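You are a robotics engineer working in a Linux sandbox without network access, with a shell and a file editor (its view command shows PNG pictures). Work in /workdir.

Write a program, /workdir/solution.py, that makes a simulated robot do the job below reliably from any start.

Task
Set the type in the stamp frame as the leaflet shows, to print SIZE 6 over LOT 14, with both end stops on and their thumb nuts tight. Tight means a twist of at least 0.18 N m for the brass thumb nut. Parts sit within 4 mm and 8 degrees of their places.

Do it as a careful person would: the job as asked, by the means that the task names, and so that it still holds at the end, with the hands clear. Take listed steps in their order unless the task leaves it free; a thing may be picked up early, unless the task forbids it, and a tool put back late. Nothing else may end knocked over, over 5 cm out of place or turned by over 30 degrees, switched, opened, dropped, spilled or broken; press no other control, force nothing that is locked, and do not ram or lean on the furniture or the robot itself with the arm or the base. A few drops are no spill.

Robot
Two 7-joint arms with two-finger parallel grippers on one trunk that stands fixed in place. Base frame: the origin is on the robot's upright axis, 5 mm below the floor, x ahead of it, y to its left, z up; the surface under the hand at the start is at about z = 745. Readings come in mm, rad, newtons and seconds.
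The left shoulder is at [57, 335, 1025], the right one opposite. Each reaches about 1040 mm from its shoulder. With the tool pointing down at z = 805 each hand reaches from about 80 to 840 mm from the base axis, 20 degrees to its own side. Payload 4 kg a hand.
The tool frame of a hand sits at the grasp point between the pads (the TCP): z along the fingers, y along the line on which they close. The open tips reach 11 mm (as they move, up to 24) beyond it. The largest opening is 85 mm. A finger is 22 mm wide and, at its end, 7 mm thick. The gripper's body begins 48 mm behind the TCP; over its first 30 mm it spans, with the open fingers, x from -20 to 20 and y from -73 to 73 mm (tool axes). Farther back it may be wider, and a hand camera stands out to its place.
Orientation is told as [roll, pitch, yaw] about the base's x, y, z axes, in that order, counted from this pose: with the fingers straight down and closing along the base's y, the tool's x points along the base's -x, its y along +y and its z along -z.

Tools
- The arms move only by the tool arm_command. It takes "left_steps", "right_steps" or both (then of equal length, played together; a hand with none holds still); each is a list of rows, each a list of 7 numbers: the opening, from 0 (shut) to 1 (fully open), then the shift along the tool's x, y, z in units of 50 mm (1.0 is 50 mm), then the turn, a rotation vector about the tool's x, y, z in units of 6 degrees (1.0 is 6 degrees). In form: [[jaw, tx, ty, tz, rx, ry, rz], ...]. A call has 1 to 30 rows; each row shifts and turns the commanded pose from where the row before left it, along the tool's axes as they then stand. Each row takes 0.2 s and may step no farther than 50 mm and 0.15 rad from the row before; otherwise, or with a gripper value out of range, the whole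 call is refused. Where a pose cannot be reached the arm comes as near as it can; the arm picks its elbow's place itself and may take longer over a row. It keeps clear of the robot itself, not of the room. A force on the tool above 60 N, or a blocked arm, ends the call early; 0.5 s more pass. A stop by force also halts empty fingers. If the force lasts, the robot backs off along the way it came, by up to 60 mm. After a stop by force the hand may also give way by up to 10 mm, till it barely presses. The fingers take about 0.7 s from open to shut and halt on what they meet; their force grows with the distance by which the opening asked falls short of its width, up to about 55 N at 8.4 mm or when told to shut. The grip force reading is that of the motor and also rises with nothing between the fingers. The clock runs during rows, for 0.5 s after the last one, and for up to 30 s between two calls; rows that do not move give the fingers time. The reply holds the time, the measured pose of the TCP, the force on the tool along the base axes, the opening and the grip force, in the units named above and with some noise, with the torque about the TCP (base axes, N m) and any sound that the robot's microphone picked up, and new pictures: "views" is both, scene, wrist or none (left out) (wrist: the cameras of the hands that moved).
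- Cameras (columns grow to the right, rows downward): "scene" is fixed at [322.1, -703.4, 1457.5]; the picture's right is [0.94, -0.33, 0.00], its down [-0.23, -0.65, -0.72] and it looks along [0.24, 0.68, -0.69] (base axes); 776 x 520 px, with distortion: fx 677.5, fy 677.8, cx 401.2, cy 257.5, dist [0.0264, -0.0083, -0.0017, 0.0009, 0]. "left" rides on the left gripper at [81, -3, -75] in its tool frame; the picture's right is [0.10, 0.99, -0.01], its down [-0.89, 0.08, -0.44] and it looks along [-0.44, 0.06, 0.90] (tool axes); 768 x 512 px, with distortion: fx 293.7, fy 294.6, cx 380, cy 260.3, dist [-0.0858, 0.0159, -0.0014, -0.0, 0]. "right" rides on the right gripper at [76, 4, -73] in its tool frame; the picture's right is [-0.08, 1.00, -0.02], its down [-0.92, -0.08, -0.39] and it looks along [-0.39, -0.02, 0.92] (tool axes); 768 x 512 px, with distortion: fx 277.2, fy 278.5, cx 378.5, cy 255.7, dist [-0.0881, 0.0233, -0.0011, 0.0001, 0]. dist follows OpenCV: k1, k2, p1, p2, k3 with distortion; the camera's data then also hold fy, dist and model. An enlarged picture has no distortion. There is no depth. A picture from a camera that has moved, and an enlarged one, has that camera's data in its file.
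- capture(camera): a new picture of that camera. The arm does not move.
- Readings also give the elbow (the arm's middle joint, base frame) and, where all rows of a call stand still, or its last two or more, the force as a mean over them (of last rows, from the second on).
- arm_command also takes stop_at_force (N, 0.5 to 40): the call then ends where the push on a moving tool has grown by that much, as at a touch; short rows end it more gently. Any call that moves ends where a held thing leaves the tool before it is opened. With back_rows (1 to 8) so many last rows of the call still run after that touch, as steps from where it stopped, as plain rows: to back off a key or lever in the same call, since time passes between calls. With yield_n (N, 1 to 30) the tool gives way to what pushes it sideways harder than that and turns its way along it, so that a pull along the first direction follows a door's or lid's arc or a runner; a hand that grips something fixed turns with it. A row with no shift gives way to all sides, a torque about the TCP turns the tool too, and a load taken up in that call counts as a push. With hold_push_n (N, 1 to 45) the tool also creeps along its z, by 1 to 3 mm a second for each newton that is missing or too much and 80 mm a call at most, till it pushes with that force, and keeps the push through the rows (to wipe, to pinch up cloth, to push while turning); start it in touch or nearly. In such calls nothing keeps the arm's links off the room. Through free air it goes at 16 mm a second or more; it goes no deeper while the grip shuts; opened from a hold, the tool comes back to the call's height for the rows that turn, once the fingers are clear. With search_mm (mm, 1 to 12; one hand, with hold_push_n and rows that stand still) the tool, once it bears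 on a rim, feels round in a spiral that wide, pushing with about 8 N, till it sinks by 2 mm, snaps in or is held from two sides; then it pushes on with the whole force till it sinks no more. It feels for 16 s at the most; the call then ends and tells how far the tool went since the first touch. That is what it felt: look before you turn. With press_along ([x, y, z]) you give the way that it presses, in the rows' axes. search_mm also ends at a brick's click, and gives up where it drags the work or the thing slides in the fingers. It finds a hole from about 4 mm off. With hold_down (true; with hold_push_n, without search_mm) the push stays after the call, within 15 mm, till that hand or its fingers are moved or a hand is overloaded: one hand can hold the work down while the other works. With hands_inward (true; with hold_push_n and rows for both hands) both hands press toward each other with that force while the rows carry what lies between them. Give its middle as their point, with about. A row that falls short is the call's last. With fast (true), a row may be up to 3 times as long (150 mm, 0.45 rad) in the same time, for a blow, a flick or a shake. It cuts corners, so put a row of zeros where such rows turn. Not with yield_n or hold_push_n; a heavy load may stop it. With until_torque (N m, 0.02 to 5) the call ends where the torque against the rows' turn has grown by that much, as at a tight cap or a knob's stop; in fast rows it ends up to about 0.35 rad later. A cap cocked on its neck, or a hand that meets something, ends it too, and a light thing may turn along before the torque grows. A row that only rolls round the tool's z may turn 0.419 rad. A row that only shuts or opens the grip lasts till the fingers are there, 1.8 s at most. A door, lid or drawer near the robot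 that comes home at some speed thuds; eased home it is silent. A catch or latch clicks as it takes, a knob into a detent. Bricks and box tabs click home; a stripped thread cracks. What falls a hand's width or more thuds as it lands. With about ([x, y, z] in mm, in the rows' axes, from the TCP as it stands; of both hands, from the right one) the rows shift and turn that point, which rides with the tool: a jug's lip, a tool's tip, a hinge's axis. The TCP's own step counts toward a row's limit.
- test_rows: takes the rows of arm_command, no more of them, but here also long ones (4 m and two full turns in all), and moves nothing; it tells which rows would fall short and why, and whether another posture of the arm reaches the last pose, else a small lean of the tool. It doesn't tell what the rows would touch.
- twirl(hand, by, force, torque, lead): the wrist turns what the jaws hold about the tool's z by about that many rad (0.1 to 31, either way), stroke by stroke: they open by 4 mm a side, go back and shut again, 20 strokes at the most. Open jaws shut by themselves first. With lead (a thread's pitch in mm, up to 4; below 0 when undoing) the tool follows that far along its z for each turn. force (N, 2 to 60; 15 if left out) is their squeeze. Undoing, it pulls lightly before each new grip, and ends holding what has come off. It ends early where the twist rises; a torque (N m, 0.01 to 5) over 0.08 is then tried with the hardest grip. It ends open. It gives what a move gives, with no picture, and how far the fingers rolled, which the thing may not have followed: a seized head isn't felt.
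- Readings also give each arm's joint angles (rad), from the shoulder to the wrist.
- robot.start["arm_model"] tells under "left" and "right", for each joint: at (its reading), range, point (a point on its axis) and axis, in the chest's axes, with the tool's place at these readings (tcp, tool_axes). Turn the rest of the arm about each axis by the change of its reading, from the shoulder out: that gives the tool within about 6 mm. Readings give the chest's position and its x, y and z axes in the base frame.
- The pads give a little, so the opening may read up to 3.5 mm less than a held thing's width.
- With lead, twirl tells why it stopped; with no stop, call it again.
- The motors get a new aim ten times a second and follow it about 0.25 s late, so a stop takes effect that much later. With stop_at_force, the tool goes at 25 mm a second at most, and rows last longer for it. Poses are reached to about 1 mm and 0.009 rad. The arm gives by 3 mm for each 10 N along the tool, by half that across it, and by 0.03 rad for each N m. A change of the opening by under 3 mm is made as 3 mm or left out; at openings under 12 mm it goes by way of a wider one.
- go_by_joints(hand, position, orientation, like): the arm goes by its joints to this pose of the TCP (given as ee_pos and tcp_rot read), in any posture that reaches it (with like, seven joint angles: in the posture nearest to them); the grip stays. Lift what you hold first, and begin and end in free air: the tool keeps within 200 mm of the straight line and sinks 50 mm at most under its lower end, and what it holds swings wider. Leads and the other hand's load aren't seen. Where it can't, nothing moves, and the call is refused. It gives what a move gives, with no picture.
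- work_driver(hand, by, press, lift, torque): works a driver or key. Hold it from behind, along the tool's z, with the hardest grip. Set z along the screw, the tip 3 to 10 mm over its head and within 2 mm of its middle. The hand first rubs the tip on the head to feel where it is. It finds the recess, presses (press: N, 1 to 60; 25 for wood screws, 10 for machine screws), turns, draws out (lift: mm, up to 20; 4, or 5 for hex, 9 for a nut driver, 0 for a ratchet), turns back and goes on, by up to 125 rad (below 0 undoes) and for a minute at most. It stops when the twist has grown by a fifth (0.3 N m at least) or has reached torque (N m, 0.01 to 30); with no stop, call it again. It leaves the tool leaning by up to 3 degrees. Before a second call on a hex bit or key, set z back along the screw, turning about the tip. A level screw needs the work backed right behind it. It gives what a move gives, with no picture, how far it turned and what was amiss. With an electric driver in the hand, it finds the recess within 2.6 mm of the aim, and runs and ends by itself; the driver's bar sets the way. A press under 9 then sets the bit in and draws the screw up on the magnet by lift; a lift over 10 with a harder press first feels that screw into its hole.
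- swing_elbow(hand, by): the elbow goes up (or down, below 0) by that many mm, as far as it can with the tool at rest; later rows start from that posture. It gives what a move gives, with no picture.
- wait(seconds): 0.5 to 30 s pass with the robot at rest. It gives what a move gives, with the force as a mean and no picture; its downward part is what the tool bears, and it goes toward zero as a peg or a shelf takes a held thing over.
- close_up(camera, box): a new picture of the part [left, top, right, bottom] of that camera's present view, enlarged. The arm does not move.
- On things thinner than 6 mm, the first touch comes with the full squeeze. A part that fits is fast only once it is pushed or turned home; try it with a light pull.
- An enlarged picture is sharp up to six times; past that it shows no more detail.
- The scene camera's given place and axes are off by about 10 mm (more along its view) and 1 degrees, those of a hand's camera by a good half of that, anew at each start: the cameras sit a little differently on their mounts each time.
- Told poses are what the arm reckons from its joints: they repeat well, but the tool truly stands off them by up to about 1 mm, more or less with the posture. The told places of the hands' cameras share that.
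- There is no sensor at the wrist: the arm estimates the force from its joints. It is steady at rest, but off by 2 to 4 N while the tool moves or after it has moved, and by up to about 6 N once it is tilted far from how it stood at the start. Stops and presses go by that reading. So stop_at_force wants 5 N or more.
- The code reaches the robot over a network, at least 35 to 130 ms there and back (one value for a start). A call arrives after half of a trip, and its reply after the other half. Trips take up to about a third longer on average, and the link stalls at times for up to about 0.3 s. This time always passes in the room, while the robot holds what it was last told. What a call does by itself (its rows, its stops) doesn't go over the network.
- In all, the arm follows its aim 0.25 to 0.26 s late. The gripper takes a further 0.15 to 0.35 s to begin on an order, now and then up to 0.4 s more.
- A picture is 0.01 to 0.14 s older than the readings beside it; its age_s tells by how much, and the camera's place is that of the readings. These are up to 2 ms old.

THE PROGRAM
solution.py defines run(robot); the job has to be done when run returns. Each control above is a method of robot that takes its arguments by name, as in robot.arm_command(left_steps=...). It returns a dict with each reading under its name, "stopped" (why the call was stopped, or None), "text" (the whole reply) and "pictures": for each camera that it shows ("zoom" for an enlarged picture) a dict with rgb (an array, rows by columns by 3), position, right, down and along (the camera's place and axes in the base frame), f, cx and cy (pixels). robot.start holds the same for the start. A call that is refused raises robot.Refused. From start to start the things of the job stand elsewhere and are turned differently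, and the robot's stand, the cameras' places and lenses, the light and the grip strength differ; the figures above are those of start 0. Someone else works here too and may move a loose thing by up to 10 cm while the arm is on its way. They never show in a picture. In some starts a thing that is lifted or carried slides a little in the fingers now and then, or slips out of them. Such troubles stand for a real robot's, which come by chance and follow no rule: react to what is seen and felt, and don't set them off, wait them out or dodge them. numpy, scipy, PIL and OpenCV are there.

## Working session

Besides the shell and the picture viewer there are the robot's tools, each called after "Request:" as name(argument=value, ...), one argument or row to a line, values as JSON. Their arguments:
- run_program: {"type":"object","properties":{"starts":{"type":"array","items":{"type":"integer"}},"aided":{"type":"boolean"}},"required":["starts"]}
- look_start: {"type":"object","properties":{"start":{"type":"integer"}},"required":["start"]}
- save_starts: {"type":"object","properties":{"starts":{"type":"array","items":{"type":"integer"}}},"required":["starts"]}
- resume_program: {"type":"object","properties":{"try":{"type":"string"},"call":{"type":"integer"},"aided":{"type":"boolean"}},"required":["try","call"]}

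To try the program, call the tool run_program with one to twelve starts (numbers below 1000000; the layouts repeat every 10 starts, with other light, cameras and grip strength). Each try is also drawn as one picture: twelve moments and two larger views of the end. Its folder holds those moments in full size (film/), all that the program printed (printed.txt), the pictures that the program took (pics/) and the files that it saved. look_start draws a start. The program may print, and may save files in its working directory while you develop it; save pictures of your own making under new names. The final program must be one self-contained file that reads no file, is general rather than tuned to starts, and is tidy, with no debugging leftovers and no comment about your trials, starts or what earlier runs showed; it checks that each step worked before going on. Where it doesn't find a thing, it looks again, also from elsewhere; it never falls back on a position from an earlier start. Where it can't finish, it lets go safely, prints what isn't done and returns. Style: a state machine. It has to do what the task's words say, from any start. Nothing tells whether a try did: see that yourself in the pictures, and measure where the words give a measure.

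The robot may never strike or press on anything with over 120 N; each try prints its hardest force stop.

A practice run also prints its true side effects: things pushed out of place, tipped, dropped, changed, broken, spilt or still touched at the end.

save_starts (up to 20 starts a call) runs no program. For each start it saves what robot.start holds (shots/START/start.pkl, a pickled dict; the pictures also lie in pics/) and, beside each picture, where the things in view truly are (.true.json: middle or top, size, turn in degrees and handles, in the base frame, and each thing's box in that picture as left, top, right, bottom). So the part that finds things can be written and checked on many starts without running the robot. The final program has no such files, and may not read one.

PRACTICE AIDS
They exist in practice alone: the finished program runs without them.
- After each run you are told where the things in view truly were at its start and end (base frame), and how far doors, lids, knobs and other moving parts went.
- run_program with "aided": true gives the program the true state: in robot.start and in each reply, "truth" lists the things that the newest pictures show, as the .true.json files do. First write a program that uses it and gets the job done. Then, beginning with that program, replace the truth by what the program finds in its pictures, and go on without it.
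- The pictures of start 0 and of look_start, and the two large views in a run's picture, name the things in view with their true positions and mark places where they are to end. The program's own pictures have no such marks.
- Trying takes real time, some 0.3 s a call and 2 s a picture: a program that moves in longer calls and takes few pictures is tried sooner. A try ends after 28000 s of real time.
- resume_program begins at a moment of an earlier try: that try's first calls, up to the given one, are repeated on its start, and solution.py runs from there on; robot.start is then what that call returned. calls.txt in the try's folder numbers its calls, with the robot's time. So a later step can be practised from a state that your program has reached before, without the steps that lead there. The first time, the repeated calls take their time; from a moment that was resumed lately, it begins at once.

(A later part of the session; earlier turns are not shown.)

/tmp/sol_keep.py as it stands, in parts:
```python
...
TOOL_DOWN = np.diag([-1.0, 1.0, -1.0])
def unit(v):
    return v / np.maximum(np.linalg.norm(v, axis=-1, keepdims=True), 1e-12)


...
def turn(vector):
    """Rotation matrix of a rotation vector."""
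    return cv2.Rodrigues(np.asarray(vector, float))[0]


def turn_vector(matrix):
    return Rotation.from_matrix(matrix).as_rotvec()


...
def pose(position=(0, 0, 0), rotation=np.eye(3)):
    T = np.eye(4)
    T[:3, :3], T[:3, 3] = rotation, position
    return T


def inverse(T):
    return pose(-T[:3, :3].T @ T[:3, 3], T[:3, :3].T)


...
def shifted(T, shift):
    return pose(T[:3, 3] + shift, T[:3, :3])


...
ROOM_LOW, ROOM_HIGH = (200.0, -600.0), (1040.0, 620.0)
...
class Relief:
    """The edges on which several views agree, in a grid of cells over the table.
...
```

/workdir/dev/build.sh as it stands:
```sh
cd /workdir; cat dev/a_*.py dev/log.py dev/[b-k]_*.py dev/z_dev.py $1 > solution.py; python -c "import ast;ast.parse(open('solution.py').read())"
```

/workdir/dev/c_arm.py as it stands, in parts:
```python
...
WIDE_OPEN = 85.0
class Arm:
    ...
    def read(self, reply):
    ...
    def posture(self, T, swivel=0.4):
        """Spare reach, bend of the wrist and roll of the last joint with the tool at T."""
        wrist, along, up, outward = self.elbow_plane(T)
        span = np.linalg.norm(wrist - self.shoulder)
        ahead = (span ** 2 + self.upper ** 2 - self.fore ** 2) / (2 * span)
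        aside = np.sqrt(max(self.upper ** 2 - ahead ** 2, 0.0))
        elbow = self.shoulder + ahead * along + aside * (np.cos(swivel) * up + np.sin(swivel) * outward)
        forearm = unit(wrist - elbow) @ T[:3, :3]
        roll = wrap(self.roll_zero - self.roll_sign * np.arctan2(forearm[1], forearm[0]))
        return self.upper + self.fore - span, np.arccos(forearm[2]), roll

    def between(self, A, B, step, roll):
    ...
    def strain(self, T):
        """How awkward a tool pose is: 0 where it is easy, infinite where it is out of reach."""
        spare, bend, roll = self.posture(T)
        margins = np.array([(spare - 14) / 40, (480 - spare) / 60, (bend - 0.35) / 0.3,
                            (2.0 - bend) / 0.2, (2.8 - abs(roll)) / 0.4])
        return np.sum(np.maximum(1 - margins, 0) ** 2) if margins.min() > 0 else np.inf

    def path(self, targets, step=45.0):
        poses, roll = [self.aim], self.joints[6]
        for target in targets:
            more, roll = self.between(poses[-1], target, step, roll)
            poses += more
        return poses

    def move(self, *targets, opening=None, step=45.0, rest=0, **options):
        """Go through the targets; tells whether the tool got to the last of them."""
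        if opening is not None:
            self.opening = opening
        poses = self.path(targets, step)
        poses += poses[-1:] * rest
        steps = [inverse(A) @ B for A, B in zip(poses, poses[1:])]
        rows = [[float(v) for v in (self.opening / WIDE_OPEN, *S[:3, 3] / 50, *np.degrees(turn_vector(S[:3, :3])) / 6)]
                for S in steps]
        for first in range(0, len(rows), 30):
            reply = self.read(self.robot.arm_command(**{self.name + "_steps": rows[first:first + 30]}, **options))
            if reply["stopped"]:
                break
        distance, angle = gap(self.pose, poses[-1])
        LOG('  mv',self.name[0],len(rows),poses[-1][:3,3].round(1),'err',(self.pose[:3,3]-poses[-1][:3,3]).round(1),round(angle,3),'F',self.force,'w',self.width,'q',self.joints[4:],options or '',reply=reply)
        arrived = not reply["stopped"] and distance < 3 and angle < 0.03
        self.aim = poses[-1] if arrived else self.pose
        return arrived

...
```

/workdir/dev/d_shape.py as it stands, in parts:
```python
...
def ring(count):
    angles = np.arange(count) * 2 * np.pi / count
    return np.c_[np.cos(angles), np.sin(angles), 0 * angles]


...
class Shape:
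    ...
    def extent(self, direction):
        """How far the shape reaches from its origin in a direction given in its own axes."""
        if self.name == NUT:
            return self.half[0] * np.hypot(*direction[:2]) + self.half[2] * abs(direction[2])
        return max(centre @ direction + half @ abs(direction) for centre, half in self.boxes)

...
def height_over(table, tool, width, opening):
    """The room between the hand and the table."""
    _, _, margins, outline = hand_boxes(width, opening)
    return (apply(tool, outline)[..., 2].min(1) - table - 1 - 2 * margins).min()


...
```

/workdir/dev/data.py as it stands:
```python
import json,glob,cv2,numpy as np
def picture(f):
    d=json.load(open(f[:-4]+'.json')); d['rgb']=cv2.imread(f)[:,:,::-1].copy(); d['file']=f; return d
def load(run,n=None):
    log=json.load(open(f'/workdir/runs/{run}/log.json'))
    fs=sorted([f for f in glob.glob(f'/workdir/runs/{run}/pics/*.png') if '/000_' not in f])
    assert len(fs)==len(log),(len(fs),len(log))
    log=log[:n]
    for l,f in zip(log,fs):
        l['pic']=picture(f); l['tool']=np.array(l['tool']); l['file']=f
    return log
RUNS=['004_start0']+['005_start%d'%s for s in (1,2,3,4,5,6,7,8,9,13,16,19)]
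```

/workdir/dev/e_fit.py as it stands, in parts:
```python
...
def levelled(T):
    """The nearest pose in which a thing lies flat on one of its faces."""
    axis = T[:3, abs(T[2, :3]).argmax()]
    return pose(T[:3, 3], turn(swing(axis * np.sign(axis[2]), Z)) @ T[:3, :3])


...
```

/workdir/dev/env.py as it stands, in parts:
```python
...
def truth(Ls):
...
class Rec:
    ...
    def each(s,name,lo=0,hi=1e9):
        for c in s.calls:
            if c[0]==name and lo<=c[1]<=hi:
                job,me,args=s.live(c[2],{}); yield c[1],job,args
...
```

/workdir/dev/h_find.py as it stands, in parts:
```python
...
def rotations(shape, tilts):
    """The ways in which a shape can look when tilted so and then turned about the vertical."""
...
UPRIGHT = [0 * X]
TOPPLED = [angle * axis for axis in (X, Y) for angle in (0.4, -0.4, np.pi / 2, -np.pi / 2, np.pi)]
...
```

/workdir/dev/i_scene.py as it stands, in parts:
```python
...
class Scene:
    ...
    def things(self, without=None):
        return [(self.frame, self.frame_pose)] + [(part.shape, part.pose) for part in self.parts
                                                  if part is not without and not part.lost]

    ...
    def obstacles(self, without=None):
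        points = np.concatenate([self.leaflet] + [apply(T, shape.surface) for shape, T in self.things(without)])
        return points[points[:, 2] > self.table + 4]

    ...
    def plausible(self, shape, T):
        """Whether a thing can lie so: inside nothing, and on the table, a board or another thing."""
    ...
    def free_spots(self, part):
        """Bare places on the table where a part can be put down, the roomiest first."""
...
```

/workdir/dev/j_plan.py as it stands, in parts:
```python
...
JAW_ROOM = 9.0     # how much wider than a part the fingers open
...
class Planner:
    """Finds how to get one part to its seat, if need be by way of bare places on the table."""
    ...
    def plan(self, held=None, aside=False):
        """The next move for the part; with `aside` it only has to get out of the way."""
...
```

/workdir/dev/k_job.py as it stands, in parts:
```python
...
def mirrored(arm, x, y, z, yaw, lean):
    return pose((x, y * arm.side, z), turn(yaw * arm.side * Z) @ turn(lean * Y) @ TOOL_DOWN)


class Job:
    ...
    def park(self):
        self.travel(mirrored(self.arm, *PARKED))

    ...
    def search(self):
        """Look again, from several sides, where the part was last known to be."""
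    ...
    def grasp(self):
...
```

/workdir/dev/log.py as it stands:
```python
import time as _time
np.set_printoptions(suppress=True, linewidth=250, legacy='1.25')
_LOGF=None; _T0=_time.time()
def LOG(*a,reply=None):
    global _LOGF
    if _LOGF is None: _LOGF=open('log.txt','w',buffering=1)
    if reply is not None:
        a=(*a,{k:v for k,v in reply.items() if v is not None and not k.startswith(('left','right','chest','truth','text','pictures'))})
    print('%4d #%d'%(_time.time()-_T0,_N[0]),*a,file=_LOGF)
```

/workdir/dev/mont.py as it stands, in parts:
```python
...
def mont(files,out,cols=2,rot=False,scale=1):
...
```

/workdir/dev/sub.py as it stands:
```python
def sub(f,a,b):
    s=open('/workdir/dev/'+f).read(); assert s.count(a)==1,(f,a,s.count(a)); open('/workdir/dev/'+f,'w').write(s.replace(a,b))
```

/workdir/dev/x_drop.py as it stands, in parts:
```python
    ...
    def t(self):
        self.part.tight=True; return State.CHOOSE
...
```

View /workdir/v/a.png

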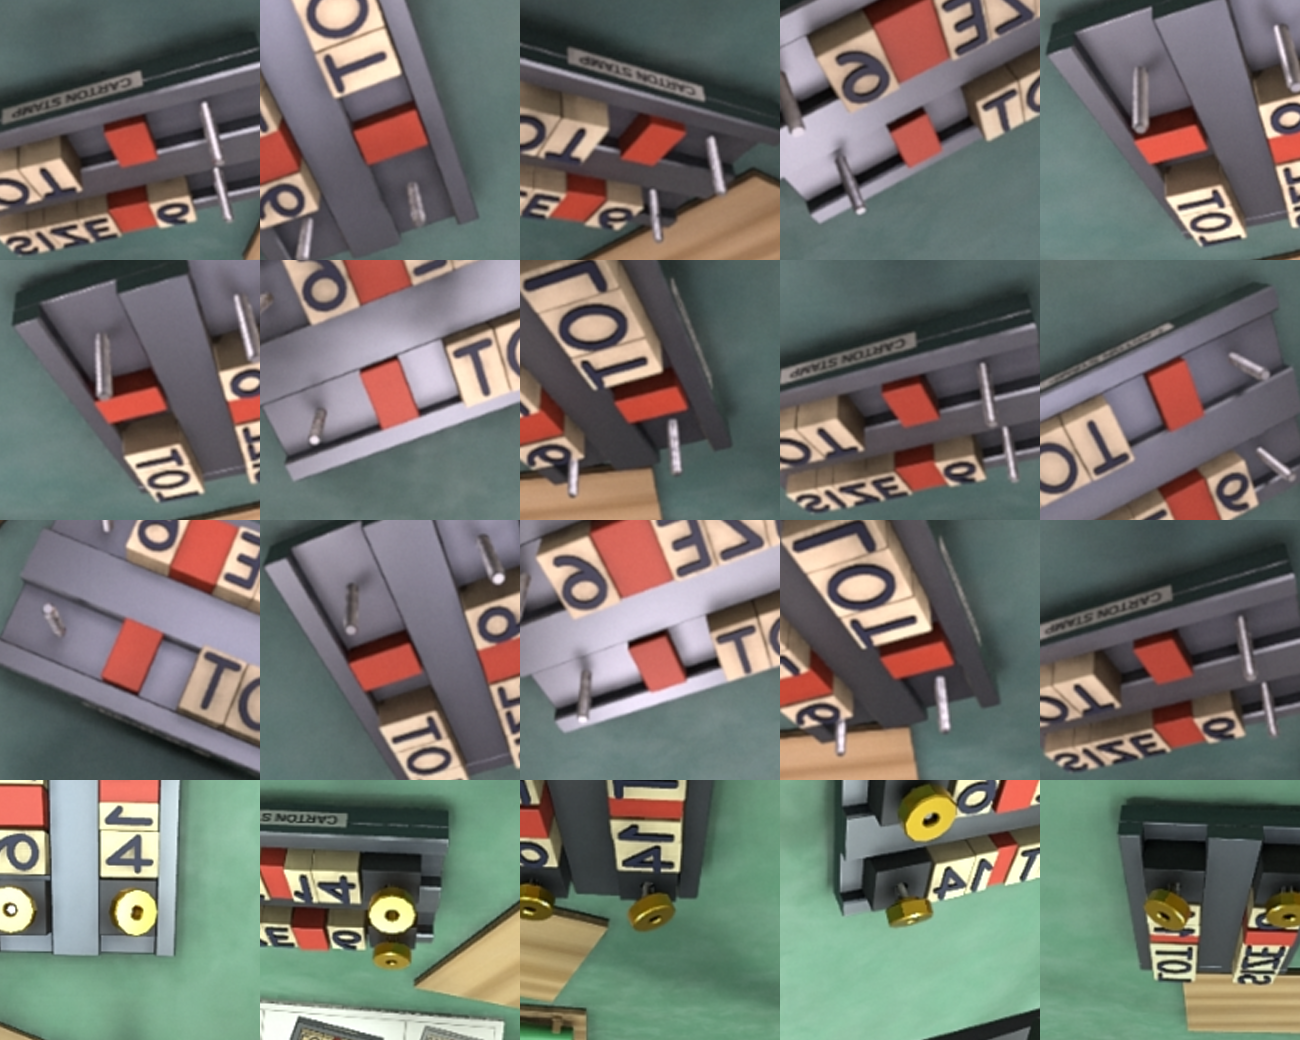

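```bash
cd /workdir && nproc && cat > /tmp/a.py <<'E'
exec(open('dev/env.py').read())
R=Rec('015_start8')
for n,job,args in R.each('find_parts',224,245):
    sc=job.scene; views,low,high=args
    tr=[t for k in range(n-5,n) for t in R.truth.get(k,[]) if 'narrow' in t['name']][-1]; print(n,{k:tr[k] for k in ('centre','yaw','tilt')},sc.table)
    relief = Relief(views, (*np.maximum(low, ROOM_LOW), sc.table), (*high, sc.table + 80), (1.5, 1.5, 2.5))
    shape=job.part.shape; job.part.lost=True
    solids = [solid for s, T in sc.things() for solid in s.solids(T)]
    for tilts in (UPRIGHT,TOPPLED):
        rk=relief.search([(shape,r) for r in rotations(shape,tilts)],60)
        for i,r in enumerate(rk):
            if np.linalg.norm(r[0][2][:2,3]-tr['centre'][:2])<25:
                print(' rank',i,[(round(s,2),T[:3,3].round(),T[2,:3].round(1),sc.plausible(shape,T)) for s,_,T in r[:3]])
E
python /tmp/a.py | sed 's/array//g'
```

```text
2
229 {'centre': [542.0, 150.0, 761.0], 'yaw': -93.0, 'tilt': 90} 739.2832561759584
 rank 4 [(1.63, ([542., 153., 758.]), ([0., 0., 1.]), True), (1.41, ([542., 153., 758.]), ([0., 0., 1.]), True), (1.16, ([544., 150., 758.]), ([0., 0., 1.]), True)]
 rank 17 [(1.23, ([538., 165., 758.]), ([0., 0., 1.]), True), (1.16, ([539., 167., 758.]), ([0., 0., 1.]), True), (0.74, ([536., 165., 758.]), ([0., 0., 1.]), True)]
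 rank 54 [(0.78, ([527., 165., 770.]), ([0., 0., 1.]), True), (0.74, ([530., 164., 758.]), ([0., 0., 1.]), True), (0.68, ([527., 164., 760.]), ([0., 0., 1.]), False)]
 rank 0 [(2.93, ([544., 150., 761.]), ([-1.,  0.,  0.]), True), (2.48, ([544., 150., 761.]), ([-1.,  0.,  0.]), True), (2.03, ([544., 150., 761.]), ([-0.4,  0. ,  0.9]), True)]
 rank 2 [(2.04, ([548., 129., 768.]), ([-0.4,  0. ,  0.9]), True), (1.63, ([548., 131., 763.]), ([-1.,  0.,  0.]), True), (1.58, ([548., 129., 768.]), ([-0.4,  0. ,  0.9]), True)]
 rank 21 [(1.23, ([538., 165., 758.]), ([ 0.,  0., -1.]), True), (1.2, ([536., 168., 773.]), ([-0.4,  0. ,  0.9]), True), (1.16, ([539., 167., 758.]), ([ 0.,  0., -1.]), True)]
 rank 31 [(1.04, ([536., 174., 756.]), ([-1.,  0.,  0.]), False), (0.92, ([535., 174., 748.]), ([-1.,  0.,  0.]), False), (0.9, ([536., 174., 753.]), ([-0.4,  0. ,  0.9]), False)]
 rank 34 [(1.02, ([520., 140., 761.]), ([-0.4,  0. ,  0.9]), False), (0.98, ([526., 146., 761.]), ([-1.,  0.,  0.]), False), (0.95, ([526., 144., 761.]), ([-1.,  0.,  0.]), False)]
236 {'centre': [543.0, 150.0, 761.0], 'yaw': -97.0, 'tilt': 90} 739.5127823754461
 rank 4 [(1.64, ([543., 153., 758.]), ([0., 0., 1.]), True), (1.46, ([544., 147., 758.]), ([0., 0., 1.]), True), (1.16, ([543., 150., 760.]), ([0., 0., 1.]), True)]
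 rank 15 [(1.21, ([556., 150., 808.]), ([0., 0., 1.]), False), (1.06, ([556., 150., 808.]), ([0., 0., 1.]), False), (0.86, ([556., 152., 788.]), ([0., 0., 1.]), False)]
 rank 17 [(1.15, ([523., 140., 753.]), ([0., 0., 1.]), False), (1.04, ([520., 146., 753.]), ([0., 0., 1.]), False), (0.82, ([522., 140., 753.]), ([0., 0., 1.]), False)]
 rank 24 [(1.04, ([552., 128., 753.]), ([0., 0., 1.]), False), (0.92, ([555., 129., 745.]), ([0., 0., 1.]), False), (0.84, ([553., 126., 765.]), ([0., 0., 1.]), False)]
 rank 38 [(0.94, ([565., 161., 808.]), ([0., 0., 1.]), False), (0.87, ([564., 161., 808.]), ([0., 0., 1.]), False), (0.65, ([562., 159., 808.]), ([0., 0., 1.]), False)]
 rank 44 [(0.86, ([535., 129., 798.]), ([0., 0., 1.]), False), (0.79, ([541., 134., 733.]), ([0., 0., 1.]), False), (0.76, ([541., 132., 730.]), ([0., 0., 1.]), False)]
 rank 47 [(0.82, ([556., 138., 733.]), ([0., 0., 1.]), False), (0.78, ([556., 140., 753.]), ([0., 0., 1.]), False), (0.77, ([556., 138., 755.]), ([0., 0., 1.]), False)]
 rank 0 [(3.04, ([543., 150., 761.]), ([-1.,  0.,  0.]), True), (2.56, ([543., 150., 761.]), ([-1.,  0.,  0.]), True), (2.3, ([543., 150., 761.]), ([-0.4,  0. ,  0.9]), True)]
 rank 5 [(1.93, ([549., 129., 758.]), ([-1.,  0.,  0.]), True), (1.76, ([550., 131., 761.]), ([-0.4,  0. ,  0.9]), True), (1.6, ([549., 131., 761.]), ([-1.,  0.,  0.]), True)]
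 rank 6 [(1.7, ([552., 153., 752.]), ([0., 1., 0.]), False), (1.62, ([552., 153., 752.]), ([0., 1., 0.]), False), (1.34, ([553., 153., 761.]), ([-1.,  0.,  0.]), False)]
 rank 30 [(1.14, ([562., 159., 811.]), ([-1.,  0.,  0.]), False), (1.08, ([562., 161., 811.]), ([-1.,  0.,  0.]), False), (0.94, ([565., 161., 808.]), ([ 0.,  0., -1.]), False)]
 rank 31 [(1.13, ([522., 141., 753.]), ([ 0.,  0., -1.]), False), (1.07, ([517., 141., 756.]), ([-0.4,  0. ,  0.9]), False), (1.03, ([519., 138., 756.]), ([-0.4,  0. ,  0.9]), False)]
244 {'centre': [539.0, 147.0, 761.0], 'yaw': -96.0, 'tilt': 90} 739.2759205554617
 rank 5 [(1.54, ([541., 143., 758.]), ([0., 0., 1.]), False), (1.28, ([541., 144., 758.]), ([0., 0., 1.]), False), (1.19, ([540., 146., 758.]), ([0., 0., 1.]), False)]
 rank 11 [(1.4, ([547., 129., 753.]), ([0., 0., 1.]), False), (1.27, ([547., 128., 753.]), ([0., 0., 1.]), False), (1.12, ([547., 129., 753.]), ([0., 0., 1.]), False)]
 rank 23 [(1.09, ([517., 143., 753.]), ([0., 0., 1.]), False), (1.08, ([517., 138., 755.]), ([0., 0., 1.]), False), (0.99, ([517., 144., 753.]), ([0., 0., 1.]), False)]
 rank 45 [(0.82, ([553., 140., 753.]), ([0., 0., 1.]), False), (0.63, ([555., 137., 755.]), ([0., 0., 1.]), False), (0.63, ([552., 135., 735.]), ([0., 0., 1.]), False)]
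 rank 0 [(2.98, ([541., 147., 761.]), ([-1.,  0.,  0.]), False), (2.32, ([541., 147., 761.]), ([-1.,  0.,  0.]), False), (2.2, ([540., 147., 761.]), ([-0.4,  0. ,  0.9]), False)]
 rank 4 [(1.98, ([547., 128., 761.]), ([-1.,  0.,  0.]), True), (1.81, ([546., 128., 761.]), ([-0.4,  0. ,  0.9]), True), (1.5, ([546., 128., 768.]), ([-0.4,  0. ,  0.9]), True)]
 rank 13 [(1.44, ([534., 165., 761.]), ([-0.4,  0. ,  0.9]), True), (1.38, ([535., 162., 758.]), ([ 0.,  0., -1.]), True), (1.36, ([534., 165., 761.]), ([-1.,  0.,  0.]), True)]
```

```bash
cd /workdir && cat > /tmp/e.py <<'E'
exec(open('/workdir/dev/sub.py').read())
f='dev/c_arm.py'
sub(f,'''        """Spare reach, bend of the wrist and roll of the last joint with the tool at T."""''','''        """With the tool at T: spare reach, the wrist's bend and roll, and how far it bends inward."""''')
sub(f,'''        return self.upper + self.fore - span, np.arccos(forearm[2]), roll
''','''        inward = unit(np.cross(np.cross(wrist - elbow, self.shoulder - elbow), wrist - elbow))
        return self.upper + self.fore - span, np.arccos(forearm[2]), roll, inward @ T[:3, 2]
''')
sub(f,'''        spare, bend, roll = self.posture(T)
        margins = np.array([(spare - 14) / 40, (480 - spare) / 60, (bend - 0.35) / 0.3,
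''','''        spare, bend, roll, inward = self.posture(T)
        margins = np.array([(spare - 14) / 40, (480 - spare) / 60, min(bend - 0.35, inward - 0.15) / 0.3,
''')
sub(f,'''    def move(self, *targets''','''    def rows(self, poses):
        steps = [inverse(A) @ B for A, B in zip(poses, poses[1:])]
        return [[float(v) for v in (self.opening / WIDE_OPEN, *S[:3, 3] / 50, *np.degrees(turn_vector(S[:3, :3])) / 6)]
                for S in steps]

    def move(self, *targets''')
sub(f,'''        poses += poses[-1:] * rest
        steps = [inverse(A) @ B for A, B in zip(poses, poses[1:])]
        rows = [[float(v) for v in (self.opening / WIDE_OPEN, *S[:3, 3] / 50, *np.degrees(turn_vector(S[:3, :3])) / 6)]
                for S in steps]
''','''        rows = self.rows(poses + poses[-1:] * rest)
''')
E
python /tmp/e.py; cat > dev/x_reach.py <<'E'

def experiment(job):
    rng=np.random.default_rng(int(abs(job.arm.pose[:3,3]).sum()*10)); out=[]
    for arm in job.arms: job.arm=arm; job.park()
    for arm in job.arms:
        arm.move(mirrored(arm,540,100,850,0.8,0)); n=0
        while n<500:
            lean=rng.choice([0,.35,.61,.96])*ring(24)[rng.integers(24)]
            T=pose((rng.uniform(300,860),rng.uniform(-520,520),770),turn(lean)@turn(rng.uniform(0,6.3)*Z)@TOOL_DOWN)
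            H=shifted(T,80*Z)
            if arm.strain(T)+arm.strain(H)==np.inf: continue
            n+=1
            P=arm.path([H,T]); k=len(P)//29+1
            t0=_time.time(); r=job.robot.test_rows(**{arm.name+'_steps':arm.rows(P[:-1:k]+P[-1:])})
            if n<3: LOG({k:v for k,v in r.items() if k!='truth'},_time.time()-t0)
            out.append((arm.name,T,arm.strain(T)+arm.strain(H),arm.posture(T),arm.posture(H),r['text']))
        job.arm=arm; job.park()
    _pk.dump(out,open('reach.pkl','wb'))
E
sh dev/build.sh dev/x_reach.py
```

```text
Traceback (most recent call last):
  File "/tmp/e.py", line 3, in <module>
    sub(f,'''        """Spare reach, bend of the wrist and roll of the last joint with the tool at T."""''','''        """With the tool at T: spare reach, the wrist's bend and roll, and how far it bends inward."""''')
    ~~~^^^^^^^^^^^^^^^^^^^^^^^^^^^^^^^^^^^^^^^^^^^^^^^^^^^^^^^^^^^^^^^^^^^^^^^^^^^^^^^^^^^^^^^^^^^^^^^^^^^^^^^^^^^^^^^^^^^^^^^^^^^^^^^^^^^^^^^^^^^^^^^^^^^^^^^^^^^^^^^^^^^^^^^^^^^^^^^^^^^^^^^^^^^^^^^^^^^^^^^^^^^^^^^^^^
  File "<string>", line 2, in sub
FileNotFoundError: [Errno 2] No such file or directory: '/workdir/dev/dev/c_arm.py'
```

Request:
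run_program(
  starts=[9],
  aided=true,
)

```text
start 9: the program crashed; ended at 8 s after 3 calls; force stops 0; side effects: none; picture: runs/016_start9/film.png
truly, at the start (base frame, mm): stamp frame middle [479.0, 57.0, 754.0], turned -178.0 degrees; letter s block middle [643.0, -53.0, 750.0], turned 80.0 degrees; letter i block middle [647.0, 138.0, 742.0], turned -25.0 degrees; letter z block middle [711.0, 107.0, 742.0], turned 31.0 degrees; letter e block middle [763.0, 341.0, 750.0], turned 22.0 degrees; wide spacer middle [815.0, 340.0, 746.0], turned 26.0 degrees; figure six block middle [838.0, -218.0, 742.0], turned 173.0 degrees; letter l block middle [614.0, 65.0, 742.0], turned 153.0 degrees; letter o block middle [449.0, 200.0, 742.0], turned -161.0 degrees; letter t block middle [721.0, 45.0, 742.0], turned -171.0 degrees; narrow spacer middle [787.0, -281.0, 740.0], turned 169.0 degrees; figure one block middle [655.0, -1.0, 742.0], turned 88.0 degrees; figure four block middle [432.0, -218.0, 742.0], turned -108.0 degrees; end stop middle [629.0, 393.0, 748.0], turned 2.0 degrees; end stop middle [436.0, -153.0, 740.0], turned 118.0 degrees; brass thumb nut middle [741.0, 233.0, 744.0], turned 152.0 degrees
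truly, at the end (base frame, mm): stamp frame middle [479.0, 57.0, 754.0], turned -178.0 degrees; letter s block middle [643.0, -53.0, 750.0], turned 80.0 degrees; letter i block middle [647.0, 138.0, 742.0], turned -25.0 degrees; letter z block middle [711.0, 107.0, 742.0], turned 31.0 degrees; letter e block middle [763.0, 341.0, 750.0], turned 22.0 degrees; wide spacer middle [815.0, 340.0, 746.0], turned 26.0 degrees; figure six block middle [838.0, -218.0, 742.0], turned 173.0 degrees; letter l block middle [614.0, 65.0, 742.0], turned 153.0 degrees; letter o block middle [449.0, 200.0, 742.0], turned -161.0 degrees; letter t block middle [721.0, 45.0, 742.0], turned -171.0 degrees; narrow spacer middle [787.0, -281.0, 740.0], turned 169.0 degrees; figure one block middle [655.0, -1.0, 742.0], turned 88.0 degrees; figure four block middle [432.0, -218.0, 742.0], turned -108.0 degrees; end stop middle [629.0, 393.0, 748.0], turned 2.0 degrees; end stop middle [436.0, -153.0, 740.0], turned 118.0 degrees; brass thumb nut middle [741.0, 233.0, 744.0], turned 152.0 degrees
Traceback (most recent call last):
  File "solution.py", line 1790, in run
    try: (globals().get('experiment') or Job.run)(_JOB[0])
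         ~~~~~~~~~~~~~~~~~~~~~~~~~~~~~~~~~~~~~~~~^^^^^^^^^
  File "solution.py", line 1806, in experiment
    t0=_time.time(); r=job.robot.test_rows(**{arm.name+'_steps':arm.rows(P[:-1:k]+P[-1:])})
                                                                ^^^^^^^^
AttributeError: 'Arm' object has no attribute 'rows'
```

```bash
cd /workdir && sed -i "s#f='dev/c_arm.py'#f='c_arm.py'#" /tmp/e.py && python /tmp/e.py && sh dev/build.sh dev/x_reach.py && grep -c "def rows" solution.py
```

```text
1
```

Request:
run_program(
  starts=[9],
  aided=true,
)

```text
start 9: the program ran to its end; ended at 99 s after 1006 calls; force stops 0; side effects: none; picture: runs/017_start9/film.png
truly, at the start (base frame, mm): stamp frame middle [479.0, 57.0, 754.0], turned -178.0 degrees; letter s block middle [643.0, -53.0, 750.0], turned 80.0 degrees; letter i block middle [647.0, 138.0, 742.0], turned -25.0 degrees; letter z block middle [711.0, 107.0, 742.0], turned 31.0 degrees; letter e block middle [763.0, 341.0, 750.0], turned 22.0 degrees; wide spacer middle [815.0, 340.0, 746.0], turned 26.0 degrees; figure six block middle [838.0, -218.0, 742.0], turned 173.0 degrees; letter l block middle [614.0, 65.0, 742.0], turned 153.0 degrees; letter o block middle [449.0, 200.0, 742.0], turned -161.0 degrees; letter t block middle [721.0, 45.0, 742.0], turned -171.0 degrees; narrow spacer middle [787.0, -281.0, 740.0], turned 169.0 degrees; figure one block middle [655.0, -1.0, 742.0], turned 88.0 degrees; figure four block middle [432.0, -218.0, 742.0], turned -108.0 degrees; end stop middle [629.0, 393.0, 748.0], turned 2.0 degrees; end stop middle [436.0, -153.0, 740.0], turned 118.0 degrees; brass thumb nut middle [741.0, 233.0, 744.0], turned 152.0 degrees
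truly, at the end (base frame, mm): stamp frame middle [479.0, 57.0, 754.0], turned -178.0 degrees; letter s block middle [643.0, -53.0, 750.0], turned 80.0 degrees; letter i block middle [647.0, 138.0, 742.0], turned -25.0 degrees; letter z block middle [711.0, 107.0, 742.0], turned 31.0 degrees; letter e block middle [763.0, 341.0, 750.0], turned 22.0 degrees; wide spacer middle [815.0, 340.0, 746.0], turned 26.0 degrees; figure six block middle [838.0, -218.0, 742.0], turned 173.0 degrees; letter l block middle [614.0, 65.0, 742.0], turned 153.0 degrees; letter o block middle [449.0, 200.0, 742.0], turned -161.0 degrees; letter t block middle [721.0, 45.0, 742.0], turned -171.0 degrees; narrow spacer middle [787.0, -281.0, 740.0], turned 169.0 degrees; figure one block middle [655.0, -1.0, 742.0], turned 88.0 degrees; figure four block middle [432.0, -218.0, 742.0], turned -108.0 degrees; end stop middle [629.0, 393.0, 748.0], turned 2.0 degrees; end stop middle [436.0, -153.0, 740.0], turned 118.0 degrees; brass thumb nut middle [741.0, 233.0, 744.0], turned 152.0 degrees
```

```bash
cd /workdir && grep -v "  mv" runs/017_start9/log.txt | cut -c1-600 | head -2; cat > /tmp/a.py <<'E'
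import pickle,numpy as np,re,collections
np.set_printoptions(suppress=True,precision=2,linewidth=200)
D=pickle.load(open('runs/017_start9/reach.pkl','rb'))
C=collections.Counter(re.sub(r'-?\d+(\.\d+)?','N',d[5])[:260] for d in D)
for k,v in C.most_common(8): print(v,repr(k))
E
python /tmp/a.py
```

```text
   3 #0 {'stopped': None, 'text': 'every row is in reach', 'every row is in reach': '', 'pictures': {}} 0.33644771575927734
   3 #0 {'stopped': None, 'text': 'every row is in reach', 'every row is in reach': '', 'pictures': {}} 0.0956270694732666
998 'every row is in reach'
1 'left hand would fall short: row N (row N: the arm would meet the other arm; short by N mm and N rad; no clear posture reaches the last pose from here; it does with the tool turned by [N, N, N] rad about the base axes)'
1 'left hand would fall short: row N, N (row N: the arm would meet the other arm; short by N mm and N rad; no clear posture reaches the last pose from here; it does with the tool turned by [N, N, N] rad about the base axes)'
```

```bash
cd /workdir && cat >> /tmp/a.py <<'E'
for d in D:
    if 'every' not in d[5]: print(d[0],d[1][:3,3],d[1][:3,2],d[1][:3,0],d[2],np.array(d[3]),d[5][:110])
E
python /tmp/a.py | tail -2
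```

```text
left [ 348.24 -199.67  770.  ] [ 0.71  0.41 -0.57] [-0.68  0.18 -0.71] 0.15863644319474202 [65.43  1.68  1.29  0.36] left hand would fall short: row 9 (row 9: the arm would meet the other arm; short by 38.0 mm and 0.14 rad; no 
left [ 335.71 -191.17  770.  ] [ 0.71  0.41 -0.57] [ 0.38 -0.91 -0.18] 0.11041991684936386 [75.04  1.67 -0.63  0.38] left hand would fall short: row 9, 10 (row 9: the arm would meet the other arm; short by 9.0 mm and 0.035 rad;
```

```bash
cd /workdir && cat > /tmp/a.py <<'E'
exec(open('dev/env.py').read())
ims=[]
for run in ['015_start%d'%s for s in (0,4,5,6,7,8,9)]+['014_start%d'%s for s in (1,2,3)]:
    R=Rec(run)
    for n,job,args in R.each('plan',0,20):
        sc=job.scene; sp=sc.free_spots(job.part); print(run,len(sc.clutter),np.array(sp).tolist())
        im=np.full((280,400,3),255,np.uint8)
        def px(p): return (int(200-p[1]/3),int(350-p[0]/3))
        for p in sc.clutter: cv2.circle(im,px(p),0,(0,0,255) if p[2]>sc.table+12 else (0,160,255) if p[2]>sc.table+3 else (200,200,0),-1)
        for p in sc.obstacles(): cv2.circle(im,px(p),0,(0,0,0),-1)
        for p in sp: cv2.circle(im,px(p),4,(0,160,0),-1)
        cv2.putText(im,run,(3,14),0,0.5,(0,0,0),1); ims.append(im); break
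mont(ims,'v/a.png',4)
E
python /tmp/a.py
```

```text
015_start0 10512 [[645, -240], [645, 210], [420, -255], [420, 210], [360, 105], [480, -195], [375, 0], [345, -210]]
015_start4 12428 [[495, 225], [360, 15], [375, 195], [390, -120], [450, -195], [375, 105], [495, 330], [660, -180]]
015_start5 11371 [[420, -90], [360, 195], [375, 105], [405, 270], [435, -195], [465, -270], [660, -45], [510, -105]]
015_start6 9798 [[480, -90], [360, 75], [375, 165], [390, -45], [420, -150], [645, 300], [435, 390], [435, -270]]
015_start7 11641 [[375, -30], [420, 285], [630, -150], [480, 390], [360, -135], [360, 60], [465, -195], [630, 255]]
015_start8 11116 [[435, 105], [435, 270], [435, 0], [435, 375], [420, -210], [600, 0], [375, -60], [675, -330]]
015_start9 10217 [[345, 180], [390, 285], [510, 285], [375, -75], [645, -150], [480, -75], [540, 195], [480, -315]]
014_start1 9039 [[405, 120], [405, -150], [645, -210], [405, -15], [405, -240], [435, 270], [435, -315], [615, -405]]
014_start2 9724 [[360, -30], [405, -105], [345, 135], [405, 345], [450, -195], [645, 270], [360, -195], [645, -150]]
014_start3 5488 [[390, 135], [420, -150], [330, 195], [405, 330], [330, 75], [480, -300], [330, -120], [480, 0]]
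```

View /workdir/v/a.png

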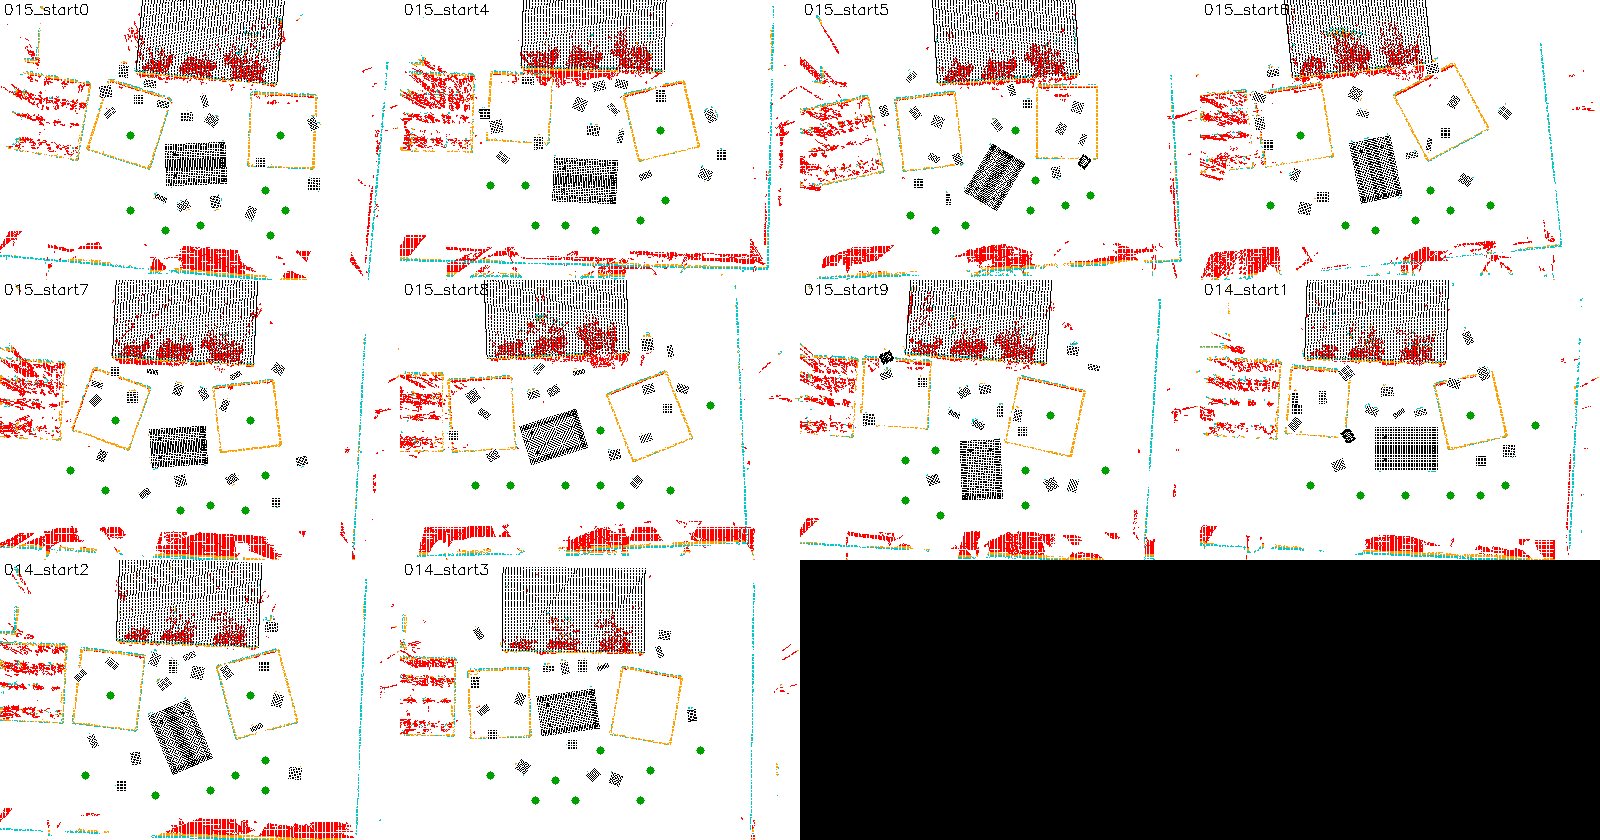

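```bash
cd /workdir && cat > /tmp/a.py <<'E'
exec(open('dev/env.py').read())
R=Rec('015_start9')
for n,job,args in R.each('plan',60,70):
    print(n,job.part.tries,job.part.pose.round(2),args[1:])
    P=Planner(job.scene,job.arms,job.part); held=args[0]
    shape=job.part.shape
    for tip in (0,1,-1):
        rest = levelled(pose(rotation=job.part.pose[:3,:3] @ turn(tip * np.pi / 2 * held.grasp[:3, 1])))[:3, :3]
        tool = pose(shape.extent(-rest[2]) * Z, rest) @ held.grasp
        print(tip,rest[2],height_over(0, tool, held.width, held.width + JAW_ROOM),tool[:3,2])
    print(P.plan(*args))
E
python /tmp/a.py; cat runs/015_start9/printed.txt
```

```text
60 6 [[ -0.87   0.34   0.36 346.32]
 [  0.07  -0.63   0.77 179.04]
 [  0.49   0.7    0.53 813.87]
 [  0.     0.     0.     1.  ]] [True]
0 [-0.  1.  0.] -63.07418640551144 [ 0.65 -0.76 -0.01]
1 [-0.  1. -0.] -63.07418640551146 [ 0.76  0.65 -0.01]
-1 [0. 1. 0.] -63.074186405511405 [-0.76 -0.65 -0.01]
None
Not done: I, Z, E, wide spacer, 6, L, O, T, narrow spacer, 1, 4, end stop, end stop, thumb nut, thumb nut
```

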